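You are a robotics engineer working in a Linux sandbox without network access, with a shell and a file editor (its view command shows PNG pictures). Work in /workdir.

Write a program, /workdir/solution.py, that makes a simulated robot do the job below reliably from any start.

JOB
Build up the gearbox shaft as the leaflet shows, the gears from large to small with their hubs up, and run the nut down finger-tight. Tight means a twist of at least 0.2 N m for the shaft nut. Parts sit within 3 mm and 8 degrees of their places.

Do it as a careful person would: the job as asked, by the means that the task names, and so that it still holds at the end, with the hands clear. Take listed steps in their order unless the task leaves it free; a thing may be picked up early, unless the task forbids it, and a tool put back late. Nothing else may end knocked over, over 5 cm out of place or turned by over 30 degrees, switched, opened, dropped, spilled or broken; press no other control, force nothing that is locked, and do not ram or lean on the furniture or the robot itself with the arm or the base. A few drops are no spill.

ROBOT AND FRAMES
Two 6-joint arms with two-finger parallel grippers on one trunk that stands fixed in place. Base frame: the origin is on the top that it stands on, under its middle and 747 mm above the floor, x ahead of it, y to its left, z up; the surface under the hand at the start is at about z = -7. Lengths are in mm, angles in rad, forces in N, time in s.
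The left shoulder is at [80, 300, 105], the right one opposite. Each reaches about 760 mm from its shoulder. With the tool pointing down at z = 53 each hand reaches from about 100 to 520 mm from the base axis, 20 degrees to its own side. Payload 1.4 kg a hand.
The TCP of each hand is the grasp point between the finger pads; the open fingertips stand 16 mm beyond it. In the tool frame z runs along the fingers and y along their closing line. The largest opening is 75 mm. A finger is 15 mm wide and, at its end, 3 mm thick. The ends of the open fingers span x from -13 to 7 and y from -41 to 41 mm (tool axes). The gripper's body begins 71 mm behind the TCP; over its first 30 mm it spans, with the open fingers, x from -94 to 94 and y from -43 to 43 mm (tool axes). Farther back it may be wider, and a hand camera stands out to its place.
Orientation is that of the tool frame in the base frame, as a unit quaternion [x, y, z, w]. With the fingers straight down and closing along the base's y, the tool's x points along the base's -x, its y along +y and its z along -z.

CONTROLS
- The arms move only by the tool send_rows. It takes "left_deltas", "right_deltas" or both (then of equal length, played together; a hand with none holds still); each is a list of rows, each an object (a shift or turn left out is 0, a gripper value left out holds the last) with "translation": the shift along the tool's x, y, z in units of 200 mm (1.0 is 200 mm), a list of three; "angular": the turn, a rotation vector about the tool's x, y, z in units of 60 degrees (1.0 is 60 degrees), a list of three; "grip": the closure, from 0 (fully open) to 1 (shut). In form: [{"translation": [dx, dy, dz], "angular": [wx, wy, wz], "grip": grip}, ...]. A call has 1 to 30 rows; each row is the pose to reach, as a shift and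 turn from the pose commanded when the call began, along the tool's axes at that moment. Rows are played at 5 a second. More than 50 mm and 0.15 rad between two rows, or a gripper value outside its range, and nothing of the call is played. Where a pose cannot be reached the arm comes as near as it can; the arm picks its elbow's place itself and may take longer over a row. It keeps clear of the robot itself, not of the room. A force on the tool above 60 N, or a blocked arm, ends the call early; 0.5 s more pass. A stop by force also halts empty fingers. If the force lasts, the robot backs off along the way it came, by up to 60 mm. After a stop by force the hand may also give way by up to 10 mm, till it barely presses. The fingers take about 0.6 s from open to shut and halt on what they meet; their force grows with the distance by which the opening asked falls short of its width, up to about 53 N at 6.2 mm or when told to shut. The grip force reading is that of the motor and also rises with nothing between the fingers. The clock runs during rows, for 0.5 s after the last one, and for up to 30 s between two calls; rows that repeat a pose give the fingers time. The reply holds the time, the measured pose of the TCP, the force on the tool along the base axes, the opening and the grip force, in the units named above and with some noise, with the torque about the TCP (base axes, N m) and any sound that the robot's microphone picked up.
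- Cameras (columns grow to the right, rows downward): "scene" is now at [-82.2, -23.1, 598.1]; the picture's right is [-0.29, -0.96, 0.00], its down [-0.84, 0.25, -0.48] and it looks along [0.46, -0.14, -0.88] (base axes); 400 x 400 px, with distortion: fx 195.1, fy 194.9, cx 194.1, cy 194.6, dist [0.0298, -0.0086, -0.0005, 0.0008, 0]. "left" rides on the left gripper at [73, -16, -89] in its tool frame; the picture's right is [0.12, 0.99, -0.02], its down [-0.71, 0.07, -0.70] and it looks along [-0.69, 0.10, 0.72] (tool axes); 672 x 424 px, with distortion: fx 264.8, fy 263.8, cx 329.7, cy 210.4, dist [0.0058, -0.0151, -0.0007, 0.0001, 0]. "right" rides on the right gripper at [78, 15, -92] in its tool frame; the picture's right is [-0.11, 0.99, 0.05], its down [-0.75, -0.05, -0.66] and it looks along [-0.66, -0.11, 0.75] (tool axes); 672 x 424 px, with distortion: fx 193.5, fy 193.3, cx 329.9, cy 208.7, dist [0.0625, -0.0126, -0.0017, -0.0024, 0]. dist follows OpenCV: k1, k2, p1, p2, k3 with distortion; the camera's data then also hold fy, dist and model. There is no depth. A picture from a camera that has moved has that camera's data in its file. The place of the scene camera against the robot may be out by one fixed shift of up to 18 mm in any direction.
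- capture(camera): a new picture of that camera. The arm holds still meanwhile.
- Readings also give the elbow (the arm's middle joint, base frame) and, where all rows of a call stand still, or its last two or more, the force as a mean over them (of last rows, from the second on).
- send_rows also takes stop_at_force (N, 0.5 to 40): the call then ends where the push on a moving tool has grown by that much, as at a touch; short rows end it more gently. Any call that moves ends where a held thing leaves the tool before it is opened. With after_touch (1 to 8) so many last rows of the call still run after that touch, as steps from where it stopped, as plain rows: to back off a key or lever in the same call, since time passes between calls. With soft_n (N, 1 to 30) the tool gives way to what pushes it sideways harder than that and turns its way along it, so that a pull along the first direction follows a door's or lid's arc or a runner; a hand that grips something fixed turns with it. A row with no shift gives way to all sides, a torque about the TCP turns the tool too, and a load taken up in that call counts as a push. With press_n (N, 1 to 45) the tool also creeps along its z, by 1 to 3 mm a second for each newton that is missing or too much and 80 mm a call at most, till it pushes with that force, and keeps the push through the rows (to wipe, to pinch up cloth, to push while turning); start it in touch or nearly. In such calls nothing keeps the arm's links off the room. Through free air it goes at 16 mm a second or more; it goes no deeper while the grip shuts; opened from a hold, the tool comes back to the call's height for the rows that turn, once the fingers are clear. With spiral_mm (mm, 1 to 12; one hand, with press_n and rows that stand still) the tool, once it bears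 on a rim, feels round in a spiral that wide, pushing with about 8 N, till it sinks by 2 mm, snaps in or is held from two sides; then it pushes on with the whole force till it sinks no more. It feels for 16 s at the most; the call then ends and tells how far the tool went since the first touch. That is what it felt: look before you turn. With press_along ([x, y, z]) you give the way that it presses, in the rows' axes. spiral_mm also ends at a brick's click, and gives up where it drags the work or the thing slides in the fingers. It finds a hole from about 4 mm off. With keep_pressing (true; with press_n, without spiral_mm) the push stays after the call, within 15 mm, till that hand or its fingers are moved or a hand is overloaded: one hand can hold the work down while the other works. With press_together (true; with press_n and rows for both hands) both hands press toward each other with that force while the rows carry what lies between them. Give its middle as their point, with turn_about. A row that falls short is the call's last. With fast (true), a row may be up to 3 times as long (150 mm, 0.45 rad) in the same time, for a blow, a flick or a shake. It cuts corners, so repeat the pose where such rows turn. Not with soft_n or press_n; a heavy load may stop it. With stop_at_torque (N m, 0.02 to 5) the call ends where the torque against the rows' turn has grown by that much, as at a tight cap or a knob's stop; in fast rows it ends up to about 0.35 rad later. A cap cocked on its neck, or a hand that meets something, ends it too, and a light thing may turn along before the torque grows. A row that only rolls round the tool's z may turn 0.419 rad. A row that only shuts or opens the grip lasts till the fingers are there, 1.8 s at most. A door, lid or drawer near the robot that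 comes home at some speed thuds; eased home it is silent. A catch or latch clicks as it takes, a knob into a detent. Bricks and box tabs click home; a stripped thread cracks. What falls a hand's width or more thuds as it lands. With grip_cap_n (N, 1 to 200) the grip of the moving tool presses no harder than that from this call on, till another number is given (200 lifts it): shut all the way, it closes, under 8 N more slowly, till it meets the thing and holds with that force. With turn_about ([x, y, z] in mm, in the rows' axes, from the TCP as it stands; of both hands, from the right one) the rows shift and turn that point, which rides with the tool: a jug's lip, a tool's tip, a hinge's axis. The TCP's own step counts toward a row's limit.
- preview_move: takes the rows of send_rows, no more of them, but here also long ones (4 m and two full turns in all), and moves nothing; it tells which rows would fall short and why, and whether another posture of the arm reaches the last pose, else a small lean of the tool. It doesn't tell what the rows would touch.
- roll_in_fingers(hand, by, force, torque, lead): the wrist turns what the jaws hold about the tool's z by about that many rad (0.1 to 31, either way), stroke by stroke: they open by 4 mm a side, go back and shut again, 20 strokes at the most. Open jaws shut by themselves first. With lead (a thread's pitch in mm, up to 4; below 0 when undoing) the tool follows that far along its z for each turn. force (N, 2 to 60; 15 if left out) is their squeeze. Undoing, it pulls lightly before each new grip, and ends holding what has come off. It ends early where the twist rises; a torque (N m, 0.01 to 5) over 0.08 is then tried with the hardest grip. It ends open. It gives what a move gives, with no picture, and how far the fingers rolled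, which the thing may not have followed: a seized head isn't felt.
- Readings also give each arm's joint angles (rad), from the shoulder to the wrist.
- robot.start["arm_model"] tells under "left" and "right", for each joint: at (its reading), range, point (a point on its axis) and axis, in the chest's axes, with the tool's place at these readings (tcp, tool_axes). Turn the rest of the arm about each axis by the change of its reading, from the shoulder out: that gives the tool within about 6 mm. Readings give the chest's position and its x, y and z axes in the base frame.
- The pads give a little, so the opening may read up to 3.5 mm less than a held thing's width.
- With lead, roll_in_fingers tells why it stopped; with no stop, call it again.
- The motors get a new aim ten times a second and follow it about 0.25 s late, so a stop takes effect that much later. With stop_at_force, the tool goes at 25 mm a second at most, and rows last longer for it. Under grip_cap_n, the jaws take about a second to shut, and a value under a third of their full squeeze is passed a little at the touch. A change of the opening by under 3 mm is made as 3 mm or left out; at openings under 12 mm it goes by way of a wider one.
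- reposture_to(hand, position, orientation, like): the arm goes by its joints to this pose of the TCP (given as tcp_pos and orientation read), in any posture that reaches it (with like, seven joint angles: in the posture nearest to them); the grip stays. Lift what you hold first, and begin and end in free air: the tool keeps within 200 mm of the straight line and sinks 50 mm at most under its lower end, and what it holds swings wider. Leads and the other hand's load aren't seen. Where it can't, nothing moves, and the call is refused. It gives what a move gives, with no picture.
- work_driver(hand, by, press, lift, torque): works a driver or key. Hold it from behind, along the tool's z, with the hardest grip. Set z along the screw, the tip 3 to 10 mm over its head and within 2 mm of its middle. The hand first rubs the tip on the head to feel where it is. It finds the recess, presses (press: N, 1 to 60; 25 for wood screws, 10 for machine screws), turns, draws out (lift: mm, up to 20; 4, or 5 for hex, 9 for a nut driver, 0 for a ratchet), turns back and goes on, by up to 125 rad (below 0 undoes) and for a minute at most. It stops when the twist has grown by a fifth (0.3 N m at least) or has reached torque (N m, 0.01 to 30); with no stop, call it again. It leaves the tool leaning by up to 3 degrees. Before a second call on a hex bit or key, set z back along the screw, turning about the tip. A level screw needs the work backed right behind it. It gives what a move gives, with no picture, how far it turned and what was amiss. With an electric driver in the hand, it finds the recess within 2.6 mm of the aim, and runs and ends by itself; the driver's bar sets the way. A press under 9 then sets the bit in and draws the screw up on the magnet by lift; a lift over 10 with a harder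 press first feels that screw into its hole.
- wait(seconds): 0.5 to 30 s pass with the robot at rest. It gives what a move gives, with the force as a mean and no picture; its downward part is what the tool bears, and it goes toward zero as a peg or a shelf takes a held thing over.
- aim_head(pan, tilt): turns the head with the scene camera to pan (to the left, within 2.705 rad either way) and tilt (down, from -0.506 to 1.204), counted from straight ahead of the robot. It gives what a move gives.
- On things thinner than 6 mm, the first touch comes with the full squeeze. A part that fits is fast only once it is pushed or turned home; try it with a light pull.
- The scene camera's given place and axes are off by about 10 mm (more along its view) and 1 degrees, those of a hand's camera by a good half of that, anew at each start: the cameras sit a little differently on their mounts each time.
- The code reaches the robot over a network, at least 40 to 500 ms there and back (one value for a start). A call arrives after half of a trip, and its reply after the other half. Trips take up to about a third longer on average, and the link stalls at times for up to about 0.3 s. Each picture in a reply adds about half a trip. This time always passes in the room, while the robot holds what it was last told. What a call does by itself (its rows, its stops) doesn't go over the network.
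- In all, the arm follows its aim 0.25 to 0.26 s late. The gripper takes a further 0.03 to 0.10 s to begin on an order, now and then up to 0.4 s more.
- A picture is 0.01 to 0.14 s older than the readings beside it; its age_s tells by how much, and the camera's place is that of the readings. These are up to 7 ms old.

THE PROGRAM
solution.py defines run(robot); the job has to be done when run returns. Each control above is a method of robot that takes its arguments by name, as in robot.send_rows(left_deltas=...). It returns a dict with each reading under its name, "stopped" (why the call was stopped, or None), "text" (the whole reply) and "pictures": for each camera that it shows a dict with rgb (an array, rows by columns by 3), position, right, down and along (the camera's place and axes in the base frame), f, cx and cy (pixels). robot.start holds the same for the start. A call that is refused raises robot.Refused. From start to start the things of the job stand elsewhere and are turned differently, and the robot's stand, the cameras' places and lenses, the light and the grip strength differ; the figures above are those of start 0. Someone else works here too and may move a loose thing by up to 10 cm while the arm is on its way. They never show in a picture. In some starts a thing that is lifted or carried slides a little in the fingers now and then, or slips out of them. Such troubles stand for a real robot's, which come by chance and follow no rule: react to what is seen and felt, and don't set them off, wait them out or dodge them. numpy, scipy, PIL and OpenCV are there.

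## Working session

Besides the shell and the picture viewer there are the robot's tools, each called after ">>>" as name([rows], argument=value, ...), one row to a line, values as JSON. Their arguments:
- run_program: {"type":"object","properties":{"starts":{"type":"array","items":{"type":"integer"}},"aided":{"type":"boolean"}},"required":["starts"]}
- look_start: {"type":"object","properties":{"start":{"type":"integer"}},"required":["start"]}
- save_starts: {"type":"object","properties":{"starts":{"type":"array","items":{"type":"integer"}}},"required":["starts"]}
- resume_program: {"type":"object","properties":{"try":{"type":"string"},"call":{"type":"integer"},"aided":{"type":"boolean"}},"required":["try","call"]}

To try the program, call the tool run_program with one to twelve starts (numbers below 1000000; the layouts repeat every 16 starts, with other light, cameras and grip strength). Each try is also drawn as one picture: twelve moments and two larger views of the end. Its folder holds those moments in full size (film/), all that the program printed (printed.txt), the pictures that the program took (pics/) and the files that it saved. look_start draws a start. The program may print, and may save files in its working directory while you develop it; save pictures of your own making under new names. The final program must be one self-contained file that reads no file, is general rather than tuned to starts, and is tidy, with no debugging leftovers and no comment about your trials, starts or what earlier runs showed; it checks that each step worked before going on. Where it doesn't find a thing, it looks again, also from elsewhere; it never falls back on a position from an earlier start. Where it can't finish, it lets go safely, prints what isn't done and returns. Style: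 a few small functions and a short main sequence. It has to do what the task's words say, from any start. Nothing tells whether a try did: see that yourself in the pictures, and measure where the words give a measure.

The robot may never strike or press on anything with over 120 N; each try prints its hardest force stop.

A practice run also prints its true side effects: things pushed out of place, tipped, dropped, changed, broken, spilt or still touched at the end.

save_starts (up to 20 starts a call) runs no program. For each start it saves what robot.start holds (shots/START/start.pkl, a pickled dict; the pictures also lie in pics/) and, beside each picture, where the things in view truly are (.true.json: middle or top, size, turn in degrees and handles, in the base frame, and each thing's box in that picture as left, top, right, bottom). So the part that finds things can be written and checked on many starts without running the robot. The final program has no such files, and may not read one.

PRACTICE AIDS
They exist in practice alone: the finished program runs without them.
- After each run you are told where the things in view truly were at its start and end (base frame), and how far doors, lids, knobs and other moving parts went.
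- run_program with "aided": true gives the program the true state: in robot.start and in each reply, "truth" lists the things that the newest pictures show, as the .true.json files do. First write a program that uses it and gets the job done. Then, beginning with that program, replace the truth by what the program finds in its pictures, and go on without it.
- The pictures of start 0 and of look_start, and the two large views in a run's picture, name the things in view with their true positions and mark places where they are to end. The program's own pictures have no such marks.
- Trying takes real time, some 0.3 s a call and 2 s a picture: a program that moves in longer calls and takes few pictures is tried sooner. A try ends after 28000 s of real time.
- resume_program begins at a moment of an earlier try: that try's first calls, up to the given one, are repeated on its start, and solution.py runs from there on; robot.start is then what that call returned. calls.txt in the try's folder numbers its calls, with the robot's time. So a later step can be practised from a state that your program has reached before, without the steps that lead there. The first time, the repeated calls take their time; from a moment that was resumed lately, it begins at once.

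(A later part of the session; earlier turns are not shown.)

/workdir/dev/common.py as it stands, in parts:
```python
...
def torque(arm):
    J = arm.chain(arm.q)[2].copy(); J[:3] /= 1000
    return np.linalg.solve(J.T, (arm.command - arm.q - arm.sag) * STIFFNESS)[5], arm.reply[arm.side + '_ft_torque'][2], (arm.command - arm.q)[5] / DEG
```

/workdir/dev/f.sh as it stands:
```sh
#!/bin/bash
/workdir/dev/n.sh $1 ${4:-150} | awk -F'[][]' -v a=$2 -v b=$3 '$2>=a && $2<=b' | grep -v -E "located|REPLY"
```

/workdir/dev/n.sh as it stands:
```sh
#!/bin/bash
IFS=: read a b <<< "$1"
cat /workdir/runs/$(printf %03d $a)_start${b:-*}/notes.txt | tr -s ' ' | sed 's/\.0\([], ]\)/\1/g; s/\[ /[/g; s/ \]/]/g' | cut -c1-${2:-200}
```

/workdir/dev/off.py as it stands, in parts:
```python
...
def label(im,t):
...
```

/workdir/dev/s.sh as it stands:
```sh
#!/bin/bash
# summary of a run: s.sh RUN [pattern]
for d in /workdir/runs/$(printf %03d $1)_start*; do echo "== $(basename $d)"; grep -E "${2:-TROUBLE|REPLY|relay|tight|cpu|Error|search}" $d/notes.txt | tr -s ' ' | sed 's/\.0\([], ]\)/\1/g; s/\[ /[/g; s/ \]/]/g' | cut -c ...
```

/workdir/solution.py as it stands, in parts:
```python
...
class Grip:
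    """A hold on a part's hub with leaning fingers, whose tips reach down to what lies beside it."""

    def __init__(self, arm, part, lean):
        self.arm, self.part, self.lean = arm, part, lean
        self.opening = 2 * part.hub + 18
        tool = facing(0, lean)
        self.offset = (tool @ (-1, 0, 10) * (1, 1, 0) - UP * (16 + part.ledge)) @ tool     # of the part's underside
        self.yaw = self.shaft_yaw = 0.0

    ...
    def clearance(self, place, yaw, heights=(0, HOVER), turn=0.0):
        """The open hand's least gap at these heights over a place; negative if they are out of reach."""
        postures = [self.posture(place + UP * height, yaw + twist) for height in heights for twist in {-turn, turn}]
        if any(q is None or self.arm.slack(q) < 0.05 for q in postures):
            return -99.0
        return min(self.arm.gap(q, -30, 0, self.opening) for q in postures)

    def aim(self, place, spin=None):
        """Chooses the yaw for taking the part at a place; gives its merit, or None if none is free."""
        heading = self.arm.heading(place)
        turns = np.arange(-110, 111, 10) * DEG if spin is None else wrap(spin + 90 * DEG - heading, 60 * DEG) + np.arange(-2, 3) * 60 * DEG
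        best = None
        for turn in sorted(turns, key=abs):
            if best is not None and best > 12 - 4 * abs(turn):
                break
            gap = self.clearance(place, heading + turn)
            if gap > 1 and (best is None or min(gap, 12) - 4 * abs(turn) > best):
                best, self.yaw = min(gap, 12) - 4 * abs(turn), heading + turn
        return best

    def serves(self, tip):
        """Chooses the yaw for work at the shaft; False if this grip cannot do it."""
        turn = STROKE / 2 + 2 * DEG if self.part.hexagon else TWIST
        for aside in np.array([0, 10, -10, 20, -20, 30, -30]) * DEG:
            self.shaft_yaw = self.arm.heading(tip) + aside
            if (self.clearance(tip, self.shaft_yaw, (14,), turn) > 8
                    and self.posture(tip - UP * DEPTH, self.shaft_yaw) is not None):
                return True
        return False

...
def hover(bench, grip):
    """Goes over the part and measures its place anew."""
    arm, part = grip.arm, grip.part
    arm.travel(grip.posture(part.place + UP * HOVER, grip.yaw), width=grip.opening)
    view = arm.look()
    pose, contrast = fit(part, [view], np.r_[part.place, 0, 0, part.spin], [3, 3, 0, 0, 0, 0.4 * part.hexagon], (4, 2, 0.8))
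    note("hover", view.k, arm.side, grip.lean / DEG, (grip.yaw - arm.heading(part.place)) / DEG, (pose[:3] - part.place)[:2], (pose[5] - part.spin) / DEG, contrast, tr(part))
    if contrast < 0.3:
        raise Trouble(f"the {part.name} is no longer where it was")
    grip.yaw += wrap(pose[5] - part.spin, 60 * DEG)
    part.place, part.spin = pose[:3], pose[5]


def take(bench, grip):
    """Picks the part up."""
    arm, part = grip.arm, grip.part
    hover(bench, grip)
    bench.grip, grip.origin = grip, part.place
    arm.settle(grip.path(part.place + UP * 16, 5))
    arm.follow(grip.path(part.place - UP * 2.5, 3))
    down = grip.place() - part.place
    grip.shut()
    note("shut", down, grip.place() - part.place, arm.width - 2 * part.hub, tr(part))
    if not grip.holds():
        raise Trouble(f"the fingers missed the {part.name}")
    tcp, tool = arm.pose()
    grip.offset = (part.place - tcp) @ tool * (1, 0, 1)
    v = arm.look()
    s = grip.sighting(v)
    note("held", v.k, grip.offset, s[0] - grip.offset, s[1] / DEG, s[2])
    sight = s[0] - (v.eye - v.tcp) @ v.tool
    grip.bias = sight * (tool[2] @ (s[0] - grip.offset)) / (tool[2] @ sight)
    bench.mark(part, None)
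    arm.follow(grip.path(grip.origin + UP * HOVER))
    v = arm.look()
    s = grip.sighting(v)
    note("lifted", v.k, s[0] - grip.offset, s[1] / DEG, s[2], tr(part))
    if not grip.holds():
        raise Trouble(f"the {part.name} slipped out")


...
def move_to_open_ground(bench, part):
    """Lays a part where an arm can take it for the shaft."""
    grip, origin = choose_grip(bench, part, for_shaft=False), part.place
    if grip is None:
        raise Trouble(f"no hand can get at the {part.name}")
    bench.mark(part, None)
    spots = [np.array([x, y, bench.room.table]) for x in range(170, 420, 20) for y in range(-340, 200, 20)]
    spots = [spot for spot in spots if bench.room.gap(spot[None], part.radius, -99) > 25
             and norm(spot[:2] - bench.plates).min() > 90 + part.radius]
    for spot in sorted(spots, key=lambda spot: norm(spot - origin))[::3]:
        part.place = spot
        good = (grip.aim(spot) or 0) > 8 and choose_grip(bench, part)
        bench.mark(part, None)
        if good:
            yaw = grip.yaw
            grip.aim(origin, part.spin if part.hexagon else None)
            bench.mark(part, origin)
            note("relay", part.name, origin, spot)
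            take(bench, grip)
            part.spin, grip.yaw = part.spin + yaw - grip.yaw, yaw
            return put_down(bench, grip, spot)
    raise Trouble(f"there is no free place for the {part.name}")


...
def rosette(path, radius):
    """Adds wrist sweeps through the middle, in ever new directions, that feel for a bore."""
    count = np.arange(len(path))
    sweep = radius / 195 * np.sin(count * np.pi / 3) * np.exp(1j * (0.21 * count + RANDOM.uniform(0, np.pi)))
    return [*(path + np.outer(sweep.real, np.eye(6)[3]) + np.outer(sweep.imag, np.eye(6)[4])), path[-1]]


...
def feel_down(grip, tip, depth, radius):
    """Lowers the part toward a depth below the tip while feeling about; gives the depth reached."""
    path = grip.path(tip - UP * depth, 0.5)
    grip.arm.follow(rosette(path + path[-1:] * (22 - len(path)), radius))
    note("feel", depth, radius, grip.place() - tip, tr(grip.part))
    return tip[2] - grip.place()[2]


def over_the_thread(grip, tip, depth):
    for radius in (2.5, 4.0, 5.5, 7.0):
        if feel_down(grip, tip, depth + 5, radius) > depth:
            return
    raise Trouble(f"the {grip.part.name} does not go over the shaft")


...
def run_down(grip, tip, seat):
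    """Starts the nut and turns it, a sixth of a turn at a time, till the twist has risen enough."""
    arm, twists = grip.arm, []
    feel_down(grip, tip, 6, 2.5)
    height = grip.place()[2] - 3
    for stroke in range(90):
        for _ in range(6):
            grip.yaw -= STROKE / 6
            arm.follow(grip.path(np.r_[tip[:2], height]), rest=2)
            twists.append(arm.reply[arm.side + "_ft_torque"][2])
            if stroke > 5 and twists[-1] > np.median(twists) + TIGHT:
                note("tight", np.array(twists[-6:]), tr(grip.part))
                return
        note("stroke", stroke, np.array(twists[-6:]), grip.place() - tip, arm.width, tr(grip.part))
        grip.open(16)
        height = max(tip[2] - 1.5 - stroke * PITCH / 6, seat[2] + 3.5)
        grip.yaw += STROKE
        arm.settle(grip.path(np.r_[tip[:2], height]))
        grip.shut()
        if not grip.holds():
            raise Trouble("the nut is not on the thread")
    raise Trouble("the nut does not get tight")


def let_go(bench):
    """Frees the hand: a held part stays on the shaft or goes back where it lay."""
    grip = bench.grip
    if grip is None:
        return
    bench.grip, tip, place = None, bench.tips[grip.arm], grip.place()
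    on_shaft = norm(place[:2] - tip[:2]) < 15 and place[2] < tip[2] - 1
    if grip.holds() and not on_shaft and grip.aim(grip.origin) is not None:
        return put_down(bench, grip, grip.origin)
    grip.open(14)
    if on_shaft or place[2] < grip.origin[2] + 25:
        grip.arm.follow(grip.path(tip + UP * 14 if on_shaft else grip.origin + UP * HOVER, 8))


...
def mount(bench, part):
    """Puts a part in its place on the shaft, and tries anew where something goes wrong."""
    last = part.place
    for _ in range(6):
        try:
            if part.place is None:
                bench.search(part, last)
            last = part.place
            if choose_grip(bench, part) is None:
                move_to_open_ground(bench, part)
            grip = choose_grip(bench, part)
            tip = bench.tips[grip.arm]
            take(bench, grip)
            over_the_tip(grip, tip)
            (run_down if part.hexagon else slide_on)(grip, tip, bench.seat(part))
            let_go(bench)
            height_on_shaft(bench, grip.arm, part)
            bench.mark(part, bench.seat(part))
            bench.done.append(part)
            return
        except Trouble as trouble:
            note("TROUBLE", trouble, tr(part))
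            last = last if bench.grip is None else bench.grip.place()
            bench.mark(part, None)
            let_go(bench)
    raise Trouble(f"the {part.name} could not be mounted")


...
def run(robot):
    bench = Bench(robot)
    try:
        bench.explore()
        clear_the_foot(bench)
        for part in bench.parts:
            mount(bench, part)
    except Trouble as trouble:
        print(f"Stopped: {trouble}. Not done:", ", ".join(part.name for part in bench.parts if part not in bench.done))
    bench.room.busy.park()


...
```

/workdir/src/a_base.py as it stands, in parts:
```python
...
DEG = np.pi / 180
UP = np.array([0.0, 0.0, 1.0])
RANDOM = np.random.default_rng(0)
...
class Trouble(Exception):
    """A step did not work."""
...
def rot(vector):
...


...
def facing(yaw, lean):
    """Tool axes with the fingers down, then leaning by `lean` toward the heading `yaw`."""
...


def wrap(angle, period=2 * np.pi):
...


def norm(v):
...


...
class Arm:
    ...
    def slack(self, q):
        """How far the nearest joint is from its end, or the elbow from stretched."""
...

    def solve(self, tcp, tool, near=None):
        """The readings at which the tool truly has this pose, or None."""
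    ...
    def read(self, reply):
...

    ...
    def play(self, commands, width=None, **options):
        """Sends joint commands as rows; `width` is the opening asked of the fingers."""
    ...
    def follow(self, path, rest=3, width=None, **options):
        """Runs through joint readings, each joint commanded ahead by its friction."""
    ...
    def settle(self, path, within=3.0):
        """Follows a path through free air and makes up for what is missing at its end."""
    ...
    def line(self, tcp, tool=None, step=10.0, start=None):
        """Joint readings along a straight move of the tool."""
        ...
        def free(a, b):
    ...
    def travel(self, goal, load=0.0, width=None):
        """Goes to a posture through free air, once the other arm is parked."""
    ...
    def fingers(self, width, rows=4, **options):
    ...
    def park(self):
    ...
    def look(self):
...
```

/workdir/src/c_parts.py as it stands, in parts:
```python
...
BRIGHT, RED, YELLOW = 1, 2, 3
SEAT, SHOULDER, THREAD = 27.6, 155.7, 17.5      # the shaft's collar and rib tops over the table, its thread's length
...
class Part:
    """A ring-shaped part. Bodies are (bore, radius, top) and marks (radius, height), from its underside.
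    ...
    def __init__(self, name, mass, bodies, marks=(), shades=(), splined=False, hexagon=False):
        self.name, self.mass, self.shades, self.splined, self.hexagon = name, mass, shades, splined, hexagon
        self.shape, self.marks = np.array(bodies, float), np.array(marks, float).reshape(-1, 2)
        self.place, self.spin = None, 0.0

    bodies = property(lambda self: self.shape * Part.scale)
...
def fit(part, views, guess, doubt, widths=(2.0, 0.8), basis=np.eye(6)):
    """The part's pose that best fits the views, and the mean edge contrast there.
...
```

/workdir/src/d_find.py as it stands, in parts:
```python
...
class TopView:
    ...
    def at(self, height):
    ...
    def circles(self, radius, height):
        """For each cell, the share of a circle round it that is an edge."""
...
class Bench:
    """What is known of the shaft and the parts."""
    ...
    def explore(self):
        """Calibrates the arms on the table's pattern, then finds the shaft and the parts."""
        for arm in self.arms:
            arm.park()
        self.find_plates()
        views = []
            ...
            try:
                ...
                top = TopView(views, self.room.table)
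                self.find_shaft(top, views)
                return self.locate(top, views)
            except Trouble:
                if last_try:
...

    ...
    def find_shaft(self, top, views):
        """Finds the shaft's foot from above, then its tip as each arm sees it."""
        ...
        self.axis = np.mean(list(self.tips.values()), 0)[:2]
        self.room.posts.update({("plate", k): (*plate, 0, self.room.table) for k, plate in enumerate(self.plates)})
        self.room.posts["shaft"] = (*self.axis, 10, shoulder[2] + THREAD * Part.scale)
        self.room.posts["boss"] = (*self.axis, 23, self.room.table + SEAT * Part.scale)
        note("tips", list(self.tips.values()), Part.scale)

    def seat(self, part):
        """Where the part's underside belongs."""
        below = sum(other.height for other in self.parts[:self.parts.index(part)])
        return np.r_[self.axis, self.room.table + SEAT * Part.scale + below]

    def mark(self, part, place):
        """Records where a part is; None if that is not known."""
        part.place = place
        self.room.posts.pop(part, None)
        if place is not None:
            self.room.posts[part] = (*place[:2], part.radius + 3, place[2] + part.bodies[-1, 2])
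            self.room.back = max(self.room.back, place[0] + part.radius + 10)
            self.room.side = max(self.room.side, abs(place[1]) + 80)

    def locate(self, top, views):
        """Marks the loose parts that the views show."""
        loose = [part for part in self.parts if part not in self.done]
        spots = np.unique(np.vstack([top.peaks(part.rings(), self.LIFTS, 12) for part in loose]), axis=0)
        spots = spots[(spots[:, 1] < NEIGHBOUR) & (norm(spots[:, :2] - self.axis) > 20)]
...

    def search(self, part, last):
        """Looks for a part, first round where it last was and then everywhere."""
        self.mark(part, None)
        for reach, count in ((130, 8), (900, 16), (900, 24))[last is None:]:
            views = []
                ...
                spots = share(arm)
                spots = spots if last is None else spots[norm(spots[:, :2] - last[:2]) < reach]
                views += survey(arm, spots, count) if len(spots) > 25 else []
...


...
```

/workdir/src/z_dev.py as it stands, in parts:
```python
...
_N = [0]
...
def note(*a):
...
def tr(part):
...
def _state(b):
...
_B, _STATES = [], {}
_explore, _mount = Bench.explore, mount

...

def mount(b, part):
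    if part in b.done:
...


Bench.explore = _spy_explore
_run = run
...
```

```bash
cd /workdir && python3 - <<'E'
s=open('src/c_parts.py').read()
s=s.replace('''        self.place, self.spin = None, 0.0
''','''        self.place, self.spin = None, 0.0       # of its underside's middle; None while that is not known
        self.last, self.tried = None, []        # where it last was, and the grips used on it so far
''')
open('src/c_parts.py','w').write(s)
s=open('src/d_find.py').read()
s=s.replace('''                self.find_shaft(top, views)
''','''                self.find_shaft(top, views)
                self.map_fixtures(top)
''')
a=s.index('        self.room.posts.update({("plate", k): (*plate, 0,'); b=s.index('    def seat(self')
s=s[:a]+'''        note("tips", list(self.tips.values()), Part.scale)

    def map_fixtures(self, top):
        """Enters the plates, the shaft and the washer's peg in the room."""
        room, cells, red = self.room, top.grid[..., :2], top.at(9)[..., 1 + RED]
        for k, plate in enumerate(self.plates):
            far = norm(cells - plate)
            green = red < (np.median(red[far < 30]) + np.percentile(red[far < 110], 75)) / 2
            labels = ndimage.label(ndimage.binary_opening(green & (far < 110), iterations=3))[0]
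            own = labels == np.bincount(labels[far < 30], minlength=2)[1:].argmax() + 1
            middle, size, angle = cv2.minAreaRect(cells[own | (far < 2)])
            room.slabs.append((middle, rot(UP * angle * DEG)[:2, :2], np.divide(size, 2), room.table + 9))
            del room.posts["plate", k]
            if norm(plate - self.axis) > 50:
                peg = (top.circles(8.7, 17.5) + top.circles(5.5, 21))[far < 65]
                room.posts["peg", k] = (*cells[far < 65][peg.argmax()], 9, room.table + 22)
        room.posts["shaft"] = (*self.axis, 10, room.table + (SHOULDER + THREAD) * Part.scale)
        room.posts["boss"] = (*self.axis, 23, room.table + SEAT * Part.scale)

'''+s[b:]
s=s.replace('''        part.place = place
        self.room.posts.pop(part, None)
        if place is not None:
''','''        part.place = place
        self.room.posts.pop(part, None)
        if place is not None:
            part.last = place
''')
s=s.replace('''    def search(self, part, last):
        """Looks for a part, first round where it last was and then everywhere."""
        self.mark(part, None)
        for reach, count in ((130, 8), (900, 16), (900, 24))[last is None:]:''','''    def search(self, part):
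        """Looks for a part, first round where it last was and then everywhere."""
        for reach, count in ((130, 8), (900, 16), (900, 24))[part.last is None:]:''')
s=s.replace("spots = spots if last is None else spots[norm(spots[:, :2] - last[:2]) < reach]","spots = spots if part.last is None else spots[norm(spots[:, :2] - part.last[:2]) < reach]")
s=s.replace('''    def mark(self, part''','''    def on_shaft(self, place):
        return norm(place[:2] - self.axis) < 15

    def mark(self, part''')
open('src/d_find.py','w').write(s)
E
cat > src/e_grip.py <<'E'
# ---------------------------------------------------------------- taking and putting down

HOVER, DEPTH = 45.0, 72.0               # how high parts are lifted, how far the hand can follow them down the shaft
TWIST, STROKE = 14 * DEG, 60 * DEG      # the hand's turn either way to match splines, and its stroke on the nut
PITCH, TIGHT = 1.6, 0.38                # the thread's pitch, the rise of twist (N m) at which the nut is tight


class Grip:
    """A hold on a part's hub with leaning fingers, whose tips reach down to what lies beside it."""

    def __init__(self, arm, part, lean):
        self.arm, self.part, self.lean = arm, part, lean
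        self.opening = 2 * part.hub + 18
        tool = facing(0, lean)
        self.offset = (tool @ (-1, 0, 10) * (1, 1, 0) - UP * (16 + part.ledge)) @ tool     # of the part's underside
        self.bias = np.zeros(3)         # by which the camera misjudges that offset
        self.yaw = self.shaft_yaw = 0.0

    def pose(self, place, yaw):
        tool = facing(yaw, self.lean)
        return place - tool @ self.offset, tool

    def posture(self, place, yaw):
        return self.arm.solve(*self.pose(place, yaw))

    def place(self):
        tcp, tool = self.arm.pose()
        return tcp + tool @ self.offset

    def path(self, place, step=10.0):
        return self.arm.line(*self.pose(place, self.yaw), step)

    def holds(self):
        return -3.5 < self.arm.width - 2 * self.part.hub < 2.5

    def clearance(self, place, yaw, heights=(0, HOVER), turn=0.0):
        """The open hand's least gap at these heights over a place; negative if they are out of reach."""
        postures = [self.posture(place + UP * height, yaw + twist) for height in heights for twist in {-turn, turn}]
        if any(q is None or self.arm.slack(q) < 0.05 for q in postures):
            return -99.0
        return min(self.arm.gap(q, 0, self.opening, place[2] + self.part.ledge) for q in postures)

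    def aim(self, place, spin=None):
        """Chooses the yaw for taking the part at a place; gives its merit, or None if none is free."""
        heading, turns, best = self.arm.heading(place), np.arange(-110, 111, 10) * DEG, None
        if self.part.hexagon and spin is not None:
            turns = wrap(spin + 90 * DEG - heading, 60 * DEG) + np.arange(-2, 3) * 60 * DEG
        for turn in sorted(turns, key=abs):
            if best is not None and best > 12 - 4 * abs(turn):
                break
            gap = self.clearance(place, heading + turn)
            if gap > 1 and (best is None or min(gap, 12) - 4 * abs(turn) > best):
                best, self.yaw = min(gap, 12) - 4 * abs(turn), heading + turn
        return best

    def serves(self, tip):
        """Chooses the yaw for work at the shaft; False if this grip cannot do it."""
        turn = STROKE / 2 + 2 * DEG if self.part.hexagon else TWIST
        for aside in np.array([0, 10, -10, 20, -20, 30, -30]) * DEG:
            self.shaft_yaw = self.arm.heading(tip) + aside
            if (self.clearance(tip, self.shaft_yaw, (16,), turn) > 8
                    and self.posture(tip - UP * DEPTH, self.shaft_yaw) is not None):
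                return True
        return False

    def shut(self):
        self.arm.fingers(0)
        self.arm.mass = self.part.mass * self.holds()

    def open(self):
        """Takes the strain off the arm, then lets go."""
        self.arm.mass = 0.0
        self.arm.play([self.arm.q] * 2)
        self.arm.fingers(self.opening - 2, 5)

    def sighting(self):
        """Where the hand's camera sees the held part, in the tool's frame."""
        view = self.arm.look()
        frame = view.tool @ facing(0, self.lean).T
        guess = np.r_[view.tcp + view.tool @ (self.offset + self.bias), np.cross(UP, frame[:, 2])[:2], self.yaw + 90 * DEG]
        pose, c = fit(self.part, [view], guess, [3, 0.7, 3, 0.01, 0.015, 0], (4, 2, 0.8), np.kron(np.eye(2), frame))
        note("sight", view.k, (pose[:3] - guess[:3]) @ frame, c, self.arm.width - 2 * self.part.hub, tr(self.part))
        return (pose[:3] - view.tcp) @ view.tool


def choose_grip(bench, part, for_shaft=True):
    """The best way to take a part where it is, or None. Ways that were tried before count less."""
    place, options = part.place, []
    bench.mark(part, None)
    for arm, lean in itertools.product(bench.arms, (20, 26, 32, 14, 8) if for_shaft else (20, 32, 8, -5, -20, -35)):
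        grip = Grip(arm, part, lean * DEG)
        if for_shaft and not grip.serves(bench.tips[arm]):
            continue
        merit = 12 if bench.on_shaft(place) else grip.aim(place, part.spin)
        if merit is not None:
            merit -= 0.2 * abs(lean - 21) + 0.01 * norm(bench.axis - arm.points[0, :2])
            options.append((merit - sum(2 * (a is arm) + 2 * (b == grip.lean) for a, b in part.tried), grip))
    bench.mark(part, place)
    return max(options, key=lambda option: option[0])[1] if options else None


def hover(bench, grip):
    """Goes over the part and measures its place anew."""
    arm, part, place = grip.arm, grip.part, grip.part.place
    part.tried.append((arm, grip.lean))
    arm.travel(grip.posture(place + UP * HOVER, grip.yaw), width=grip.opening)
    bench.mark(part, None)
    view = arm.look()
    pose, contrast = fit(part, [view], np.r_[place, 0, 0, part.spin], [3, 3, 0, 0, 0, 0.2 * part.hexagon], (4, 2, 0.8))
    note("hover", view.k, arm.side, grip.lean / DEG, (grip.yaw - arm.heading(place)) / DEG, grip.clearance(place, grip.yaw), (pose[:3] - place)[:2], (pose[5] - part.spin) / DEG, contrast, tr(part))
    if contrast < max(0.3 - 0.03 * len(part.tried), 0.18):
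        raise Trouble(f"the {part.name} is no longer where it was")
    grip.yaw += pose[5] - part.spin
    part.last, part.spin = pose[:3], pose[5]


def take(bench, grip):
    """Picks the part up."""
    hover(bench, grip)
    arm, part, place, bench.grip = grip.arm, grip.part, grip.part.last, grip
    arm.settle(grip.path(place + UP * 18, 5), 2.0)
    arm.follow(grip.path(place - UP * 2.5, 3))
    down = grip.place() - place
    grip.shut()
    note("shut", down, grip.place() - place, arm.width - 2 * part.hub, tr(part))
    if not grip.holds():
        raise Trouble(f"the fingers missed the {part.name}")
    tcp, tool = arm.pose()
    grip.offset = (place - tcp) @ tool * (1, 0, 1)
    seen = grip.sighting()
    sight = seen - arm.mount[0]
    grip.offset = (seen - sight * (tool[2] @ (seen - grip.offset)) / (tool[2] @ sight)) * (1, 0, 1)
    grip.bias = seen - grip.offset
    arm.follow(grip.path(place + UP * HOVER))
    if not grip.holds():
        raise Trouble(f"the {part.name} slipped out")


def put_down(bench, grip, place):
    grip.arm.travel(grip.posture(place + UP * HOVER, grip.yaw), grip.part.radius)
    grip.arm.settle(grip.path(place + UP * 16, 5))
    grip.arm.follow(grip.path(place - UP * 5, 2))
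    grip.open()
    bench.mark(grip.part, np.r_[grip.place()[:2], place[2]])
    grip.arm.follow(grip.path(place + UP * HOVER))
    bench.grip = None


def move_to_open_ground(bench, part):
    """Lays a part where an arm can take it for the shaft."""
    grip, origin = choose_grip(bench, part, for_shaft=False), part.place
    if grip is None:
        bench.mark(part, None)
        raise Trouble(f"no hand can get at the {part.name}")
    there = Grip(grip.arm, part, grip.lean)
    spots = [np.array([x, y, bench.room.table]) for x in range(180, 420, 30) for y in range(-340, 210, 30)]
    for spot in sorted(spots, key=lambda spot: norm(spot - origin)):
        bench.mark(part, None)
        if bench.room.gap(spot[None], part.radius, spot[2]) > 25 and (there.aim(spot) or 0) > 9:
            part.place = spot
            if choose_grip(bench, part):
                bench.mark(part, origin)
                note("relay", part.name, origin, spot)
                take(bench, grip)
                part.spin, grip.yaw = part.spin + there.yaw - grip.yaw, there.yaw
                return put_down(bench, grip, spot)
    bench.mark(part, origin)
    part.tried.append((grip.arm, grip.lean))
    raise Trouble(f"there is no free place for the {part.name}")
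E
cat > src/f_build.py <<'E'
# ---------------------------------------------------------------- work at the shaft

def rosette(path, radius):
    """Adds wrist sweeps through the middle, in ever new directions, that feel for a bore."""
    count = np.arange(len(path))
    sweep = radius / 195 * np.sin(count * np.pi / 3) * np.exp(1j * (0.21 * count + RANDOM.uniform(0, np.pi)))
    return [*(path + np.outer(sweep.real, np.eye(6)[3]) + np.outer(sweep.imag, np.eye(6)[4])), path[-1]]


def feel_down(grip, tip, depth, radius):
    """Lowers the part toward a depth below the tip while feeling about; gives the depth reached."""
    path = grip.path(tip - UP * depth, 0.5)
    grip.arm.follow(rosette(path + path[-1:] * (22 - len(path)), radius))
    note("feel", depth, radius, grip.place() - tip, tr(grip.part))
    return tip[2] - grip.place()[2]


def go_over_tip(grip, tip):
    arm, grip.yaw = grip.arm, grip.shaft_yaw + STROKE / 2 * grip.part.hexagon
    tcp = grip.pose(tip + UP * 32, grip.yaw)[0]
    postures = [arm.solve(tcp, facing(grip.yaw, grip.lean + more * DEG)) for more in (0, 4, 8, 12)]
    arm.travel(next((q for q in postures if q is not None), None), grip.part.radius)
    arm.settle(grip.path(tip + UP * 16, 3))


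def fetch(bench, grip, tip):
    """Takes the part from where it lies and sets it over the shaft's thread."""
    take(bench, grip)
    go_over_tip(grip, tip)
    slide = (grip.sighting() - grip.bias - grip.offset) * (1, 0, 1)
    if norm(slide) > 1.5:
        grip.offset = grip.offset + slide
    grip.arm.settle(grip.path(tip + UP * 7, 2), 1.5)
    note("ready", grip.place() - tip, tr(grip.part))
    depth, enough = (7, 1) if grip.part.hexagon else (14, 7)
    for radius in (2.5, 4.0, 5.5, 7.0):
        if feel_down(grip, tip, depth + radius - 2.5, radius) > enough and grip.holds():
            return
    raise Trouble(f"the {grip.part.name} does not go over the shaft")


def grasp_on_shaft(grip, place):
    for lift in (1.5, -1.0, 4.0):
        grip.arm.settle(grip.path(place + UP * lift), 1.5)
        grip.shut()
        if grip.holds():
            return
        note("missed", grip.arm.width, grip.place() - place)
        grip.open()
    raise Trouble(f"the fingers do not find the {grip.part.name} on the shaft")


def lower(grip, tip, seat):
    """Twists the part onto the ribs and follows it down. If it stays on them, letting go will centre it."""
    shoulder = THREAD * Part.scale
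    for turn in (0, 1, -1, 1, -1):
        grip.yaw = grip.shaft_yaw + turn * TWIST
        if feel_down(grip, tip, shoulder + 13, 4.0) > shoulder + 7:
            return grip.arm.follow(grip.path(np.r_[tip[:2], max(tip[2] - DEPTH, seat[2] + 2)], 4))


def run_down(grip, tip, seat):
    """Turns the nut, a sixth of a turn to each grip, till the twist has risen enough."""
    arm, twists, height = grip.arm, [0.1] * 6, grip.place()[2]
    for stroke in range(80):
        level = grip.place()[2] - (4 if stroke == 0 else 0.3)
        for _ in range(6):
            grip.yaw -= STROKE / 6
            arm.follow(grip.path(np.r_[tip[:2], level]), rest=2)
            twists.append(arm.reply[arm.side + "_ft_torque"][2])
            if twists[-1] > np.median(twists) + TIGHT:
                note("tight", stroke, np.array(twists[-6:]), np.median(twists), max(twists[:-4]), tr(grip.part))
                return
        note("stroke", stroke, np.array(twists[-6:]), grip.place() - tip, arm.width, tr(grip.part))
        grip.open()
        grip.yaw += STROKE
        height = max(height - PITCH / 6, seat[2] + 2)
        grasp_on_shaft(grip, np.r_[tip[:2], height])
    raise Trouble("the nut does not get tight")


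def let_go(bench):
    """Frees the hand: a held part stays on the shaft or goes back where it lay."""
    grip = bench.grip
    if grip is None:
        return
    part, tip, place = grip.part, bench.tips[grip.arm], grip.place()
    threaded = bench.on_shaft(place) and place[2] < tip[2] - (1 if part.hexagon else 7)
    if grip.holds() and not threaded and place[2] > part.last[2] + 4 and grip.aim(part.last) is not None:
        return put_down(bench, grip, part.last)
    grip.open()
    bench.grip, part.last = None, place
    clear = tip[2] + 16 if bench.on_shaft(place) else bench.room.table + HOVER
    if place[2] < clear:
        grip.arm.follow(grip.path(np.r_[place[:2], clear], 8))
    if threaded:
        bench.mark(part, place_on_shaft(bench, grip.arm, part))


def place_on_shaft(bench, arm, part):
    """Looks at the stack: the part is in its seat, or still where it was let go, or neither (None)."""
    tip, views = bench.tips[arm], []
    for turn in (-0.35, 0.35):
        yaw = arm.heading(tip) + turn
        postures = [arm.solve(tip + rot(UP * yaw) @ (-55, 0, 30), facing(yaw, lean * DEG)) for lean in (15, 20, 25, 30, 35)]
        arm.travel(next((q for q in postures if q is not None), None), width=60)
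        views.append(arm.look())
    fits = [fit(part, views, np.r_[bench.axis, height, 0, 0, 0], [0.7, 0.7, 1.2, 0, 0, 0.5 * part.hexagon], (1.5, 0.8))
            for height in (bench.seat(part)[2], part.last[2])]
    pose, contrast = max(fits, key=lambda found: found[1])
    note("seat", [v.k for v in views], [(round(f[0][2] - bench.seat(part)[2], 1), round(float(f[1]), 2)) for f in fits], tr(part))
    return pose[:3] if contrast > 0.19 else None


def mount(bench, part):
    """One try at putting a part in its seat; True if it is there afterwards."""
    grip = choose_grip(bench, part)
    if grip is None:
        return move_to_open_ground(bench, part)
    tip, seat = bench.tips[grip.arm], bench.seat(part)
    if bench.on_shaft(part.place):
        go_over_tip(grip, tip)
        bench.grip = grip
        grip.arm.fingers(grip.opening)
        grasp_on_shaft(grip, part.place)
    else:
        fetch(bench, grip, tip)
    if part.hexagon:
        run_down(grip, tip, seat)
    elif seat[2] < tip[2] - 25:
        lower(grip, tip, seat)
    let_go(bench)
    return part.place is not None and part.place[2] < seat[2] + 3


def clear_away(bench, part):
    """True if the stack below a part will leave room to take it; else it is moved away."""
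    if norm(part.place[:2] - bench.axis) > 130:
        return True
    below = bench.parts[:bench.parts.index(part)]
    stack = {other.name: (*bench.axis, other.radius + 3, bench.seat(other)[2] + other.height) for other in below}
    free, bench.room.posts = bench.room.posts, {**bench.room.posts, **stack}
    grip = choose_grip(bench, part)
    bench.room.posts = free
    if grip and all(norm(part.place[:2] - bench.axis) > other.radius + part.radius + 8 for other in below):
        return True
    return move_to_open_ground(bench, part)


def persist(step, bench, part):
    """Repeats a step till it is done; after trouble it frees the hand and looks for the part anew."""
    for _ in range(10):
        if part.place is None and bench.grip is None:
            bench.search(part)
        try:
            if bench.grip is not None:
                let_go(bench)
            elif step(bench, part):
                return
        except Trouble as trouble:
            note("TROUBLE", trouble, tr(part))
    raise Trouble(f"the {part.name} could not be mounted")


def run(robot):
    bench = Bench(robot)
    try:
        bench.explore()
        for part in bench.parts:
            persist(clear_away, bench, part)
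        for part in bench.parts:
            persist(mount, bench, part)
            bench.done.append(part)
    except Trouble as trouble:
        print(f"Stopped: {trouble}. Not done:", ", ".join(part.name for part in bench.parts if part not in bench.done))
    let_go(bench)
    bench.room.busy.park()
E
python3 - <<'E'
s=open('/workdir/src/z_dev.py').read()
s=s.replace("_explore, _mount = Bench.explore, mount","_explore, _persist = Bench.explore, persist")
a=s.index("def mount(b, part):"); b=s.index("Bench.explore = _spy")
s=s[:a]+'''def persist(step, b, part):
    if part in b.done or (step is clear_away and b.done):
        return
    if step is mount or not _STATES:
        _STATES[_N[0]] = _state(b)
        note("=====", part.name)
    return _persist(step, b, part)


'''+s[b:]
open('/workdir/src/z_dev.py','w').write(s)
s=open('/workdir/src/f_build.py').read()
s=s.replace("for _ in range(10):\n        if part.place","for _ in range(16):\n        if part.place")
open('/workdir/src/f_build.py','w').write(s)
E
dev/mk.sh
```

```text
1384 solution.py
```

>>> run_program(starts=[5,6], aided=true)

```text
start 5: the program ran to its end; ended at 1542 s after 696 calls; force stops 0; side effects: none; picture: runs/025_start5/film.png
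truly, at the start (base frame, mm): large ball bearing middle [342.0, 259.0, -2.0], turned -61.0 degrees; large gear middle [338.0, 108.0, 1.0], turned -94.0 degrees; medium splined gear middle [269.0, -261.0, 1.0], turned 131.0 degrees; brass selector sleeve middle [444.0, -26.0, -1.0], turned -35.0 degrees; medium plain gear middle [203.0, 227.0, 1.0], turned 169.0 degrees; small gear middle [151.0, -150.0, 1.0], turned -18.0 degrees; black spacer middle [161.0, 64.0, -2.0], turned 165.0 degrees; small ball bearing middle [250.0, 19.0, 5.0], turned 92.0 degrees; shaft washer middle [259.0, -105.0, 11.0], turned -92.0 degrees; shaft nut middle [347.0, -55.0, -4.0], turned 112.0 degrees; toothed steel plate middle [449.0, 406.0, 11.0], turned -92.0 degrees; toothed steel plate middle [299.0, 412.0, 11.0], turned -92.0 degrees; gear stack leaflet middle [577.0, -140.0, 115.0], turned -91.0 degrees; knurled spring nut middle [321.0, 517.0, 12.0], turned -89.0 degrees; clutch spring middle [422.0, 532.0, 17.0], turned -92.0 degrees; clutch spring middle [377.0, 545.0, 17.0], turned -104.0 degrees
truly, at the end (base frame, mm): large ball bearing middle [342.0, 259.0, -2.0], turned -61.0 degrees; large gear middle [338.0, 108.0, 1.0], turned -94.0 degrees; medium splined gear middle [269.0, -261.0, 1.0], turned 131.0 degrees; brass selector sleeve middle [444.0, -26.0, -1.0], turned -35.0 degrees; medium plain gear middle [203.0, 227.0, 1.0], turned 169.0 degrees; small gear middle [151.0, -150.0, 1.0], turned -18.0 degrees; black spacer middle [161.0, 64.0, -2.0], turned 165.0 degrees; small ball bearing middle [179.0, -10.0, -3.0], turned 40.0 degrees; shaft washer middle [259.0, -105.0, 11.0], turned -92.0 degrees; shaft nut middle [347.0, -55.0, -4.0], turned 112.0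 degrees; toothed steel plate middle [449.0, 406.0, 11.0], turned -92.0 degrees; toothed steel plate middle [299.0, 412.0, 11.0], turned -92.0 degrees; gear stack leaflet middle [577.0, -140.0, 115.0], turned -91.0 degrees; knurled spring nut middle [321.0, 517.0, 12.0], turned -89.0 degrees; clutch spring middle [422.0, 532.0, 17.0], turned -92.0 degrees; clutch spring middle [377.0, 545.0, 17.0], turned -104.0 degrees
Stopped: the nut could not be mounted. Not done: large bearing, large gear, medium splined gear, brass sleeve, medium plain gear, small gear, black spacer, small bearing, washer, nut

start 6: the program ran to its end; ended at 1897 s after 926 calls; force stops 0; side effects: none; picture: runs/025_start6/film.png
truly, at the start (base frame, mm): large ball bearing middle [288.0, 170.0, 3.0], turned 23.0 degrees; large gear middle [403.0, 176.0, 6.0], turned 130.0 degrees; medium splined gear middle [440.0, -181.0, 6.0], turned -52.0 degrees; brass selector sleeve middle [137.0, 242.0, 4.0], turned 177.0 degrees; medium plain gear middle [412.0, -47.0, 6.0], turned 16.0 degrees; small gear middle [105.0, 126.0, 6.0], turned 139.0 degrees; black spacer middle [390.0, 19.0, 3.0], turned -136.0 degrees; small ball bearing middle [184.0, -67.0, 2.0], turned -86.0 degrees; shaft washer middle [254.0, -142.0, 17.0], turned -86.0 degrees; shaft nut middle [350.0, -319.0, 2.0], turned 144.0 degrees; toothed steel plate middle [388.0, 386.0, 17.0], turned -86.0 degrees; toothed steel plate middle [269.0, 376.0, 17.0], turned -84.0 degrees; clutch spring middle [295.0, 486.0, 22.0], turned -89.0 degrees; brass thrust button middle [395.0, 537.0, 11.0], turned -86.0 degrees; clutch spring middle [321.0, 536.0, 22.0], turned -92.0 degrees; knurled spring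 nut middle [191.0, 486.0, 17.0], turned -95.0 degrees
truly, at the end (base frame, mm): large gear middle [272.0, -36.0, 48.0], turned 82.0 degrees; medium splined gear middle [272.0, -36.0, 67.0], turned -30.0 degrees; brass selector sleeve middle [272.0, -36.0, 83.0], turned 35.0 degrees; medium plain gear middle [272.0, -36.0, 100.0], turned 17.0 degrees; small gear middle [272.0, -36.0, 119.0], turned 93.0 degrees; black spacer middle [272.0, -36.0, 135.0], turned -153.0 degrees; small ball bearing middle [272.0, -35.0, 148.0], turned -57.0 degrees; shaft washer middle [272.0, -36.0, 155.0], turned -80.0 degrees; shaft nut middle [272.0, -36.0, 162.0], turned -118.0 degrees; toothed steel plate middle [388.0, 386.0, 17.0], turned -86.0 degrees; toothed steel plate middle [269.0, 376.0, 17.0], turned -84.0 degrees; clutch spring middle [295.0, 486.0, 22.0], turned -89.0 degrees; knurled spring nut middle [247.0, 487.0, 17.0], turned -96.0 degrees; brass thrust button middle [395.0, 537.0, 11.0], turned -86.0 degrees; clutch spring middle [321.0, 536.0, 22.0], turned -92.0 degrees; knurled spring nut middle [254.0, 537.0, 17.0], turned -73.0 degrees
```

```bash
cd /workdir; sed -i "s/| tr -s ' ' | sed '/| tr -s ' ' | sed 's\/\"[a-z]* joints allow[^\"]*\", \/\/; s\/; the commanded pose is now the measured one\/\/; /" dev/s.sh; dev/s.sh 25
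```

```text
== 025_start5
[117] relay small bearing [249.45 19.12 0.09] [180. -10. -7.04]
[133] TROUBLE no hand can get at the nut T[347, -55, -4] y112 t0
[170] search nut 130 16 T[347, -55, -4] y112 t0
[170] TROUBLE no hand can get at the nut T[347, -55, -4] y112 t0
[206] search nut 130 16 T[347, -55, -4] y112 t0
[206] TROUBLE no hand can get at the nut T[347, -55, -4] y112 t0
[243] search nut 130 16 T[347, -55, -4] y112 t0
[243] TROUBLE no hand can get at the nut T[347, -55, -4] y112 t0
[280] search nut 130 16 T[347, -55, -4] y112 t0
[280] TROUBLE no hand can get at the nut T[347, -55, -4] y112 t0
[318] search nut 130 16 T[347, -55, -4] y112 t0
[318] TROUBLE no hand can get at the nut T[347, -55, -4] y112 t0
[356] search nut 130 16 T[347, -55, -4] y112 t0
[356] TROUBLE no hand can get at the nut T[347, -55, -4] y112 t0
[393] search nut 130 16 T[347, -55, -4] y112 t0
[393] TROUBLE no hand can get at the nut T[347, -55, -4] y112 t0
[432] search nut 130 16 T[347, -55, -4] y112 t0
[432] TROUBLE no hand can get at the nut T[347, -55, -4] y112 t0
[470] search nut 130 16 T[347, -55, -4] y112 t0
[470] TROUBLE no hand can get at the nut T[347, -55, -4] y112 t0
[507] search nut 130 16 T[347, -55, -4] y112 t0
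[507] TROUBLE no hand can get at the nut T[347, -55, -4] y112 t0
[544] search nut 130 16 T[347, -55, -4] y112 t0
[544] TROUBLE no hand can get at the nut T[347, -55, -4] y112 t0
[583] search nut 130 16 T[347, -55, -4] y112 t0
[583] TROUBLE no hand can get at the nut T[347, -55, -4] y112 t0
[619] search nut 130 16 T[347, -55, -4] y112 t0
[619] TROUBLE no hand can get at the nut T[347, -55, -4] y112 t0
[657] search nut 130 16 T[347, -55, -4] y112 t0
[657] TROUBLE no hand can get at the nut T[347, -55, -4] y112 t0
[695] search nut 130 16 T[347, -55, -4] y112 t0
[695] TROUBLE no hand can get at the nut T[347, -55, -4] y112 t0
[696] cpu 297.22 views 294
== 025_start6
[205] relay brass sleeve [148.53 244.62 -3.42] [180. 200. -3.42]
[374] TROUBLE the fingers missed the washer T[235, -143, 13] y-104 t19
[395] search washer 130 8 T[232, -144, 9] y-106 t0
[464] search washer 900 32 T[232, -144, 9] y-106 t0
[918] tight 41 [0.11 0.1 0.09 0.19 0.44 0.72] 0.1 0.16 T[272, -36, 162] y-118 t0
[926] cpu 108.7 views 145
```

```bash
cd /workdir && dev/n.sh 25:6 | grep -E "located washer"; dev/f.sh 25:6 366 500; cat > dev/feel.sh <<'E'
#!/bin/bash
/workdir/dev/s.sh $1 "feel|seat|=====" 120 | awk '/=====/{printf " | "} /^==/{printf "\n%s",$0} /feel/{gsub(/[][]/,""); printf " %d",-$7} /seat/{sub(/.*\[\(/,"");gsub(/[][(),]/," "); printf " S%d/%d",$2*100,$4*100}'; echo
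E
chmod +x dev/feel.sh; dev/feel.sh 25
```

```text
[117] located washer 0.89 [271.92 -136.62 14.24] 17.66 18 0.53 T[254, -142, 17] y-86 t0
[464] located washer 0.93 [249.22 -139.13 6.32] 9.74 10 0.55 T[232, -144, 9] y-106 t0
[370] hover 94 left 20 0 7.65 [0.13 0.35] 0 0.56 T[254, -142, 17] y-86 t0
[374] shut [0.84 0.3 1.49] [3.01 0.21 2.76] -26.58 T[235, -143, 13] y-104 t19
[374] TROUBLE the fingers missed the washer T[235, -143, 13] y-104 t19
[395] search washer 130 8 T[232, -144, 9] y-106 t0
[464] search washer 900 32 T[232, -144, 9] y-106 t0
[467] hover 135 right 26 -10 12.1 [0.12 0.19] 0 0.58 T[232, -144, 9] y-106 t0
[470] shut [-1.37 -1.38 1.26] [-0.57 -3.65 0.86] -1.38 T[231, -148, 9] y-99 t0
[471] sight 136 [-0.39 0.02 -1.59] 0.56 -1.38 T[231, -148, 9] y-99 t0
[476] sight 137 [1.64 -0.03 -0.9] 0.41 -1.38 T[272, -34, 189] y-79 t1
[477] ready [-0.64 -0.1 7.52] T[271, -36, 182] y-79 t1
[479] feel 14 2.5 [0.19 -0.18 -13.58] T[271, -36, 161] y-79 t1
[486] seat [138, 139] [(-1.1, 0.34), (1.5, 0.29)] T[272, -36, 155] y-79 t0
[486] ===== nut
[488] hover 140 right 20 -22.69 65.38 [-0.07 -0.76] 16.24 0.41 T[350, -319, 2] y144 t0
[491] shut [-2.32 -0.45 1.22] [-1.56 -0.22 1.2] -0.62 T[350, -319, 2] y143 t0
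[492] sight 141 [2.36 -0.18 -1.08] 0.44 -0.62 T[350, -319, 2] y143 t0
[496] sight 142 [1.12 0.45 -0.64] 0.44 -0.62 T[271, -35, 193] y-130 t1
[500] ready [-0.28 -0.36 5.28] T[271, -35, 182] y-130 t0

== 025_start5 | 
== 025_start6 |  |  11 26 S41/11 |  14 19 19 19 19 19 S32/9 |  13 21 20 28 S36/10 |  17 17 17 18 17 19 S33/8 |  13 18 18 18 18 18 S31/8 |  14 21 19 27 S30/24 |  13 28 S30/30 |  14 29 S36/36 |  13 S34/28 |  3 S27/26
```

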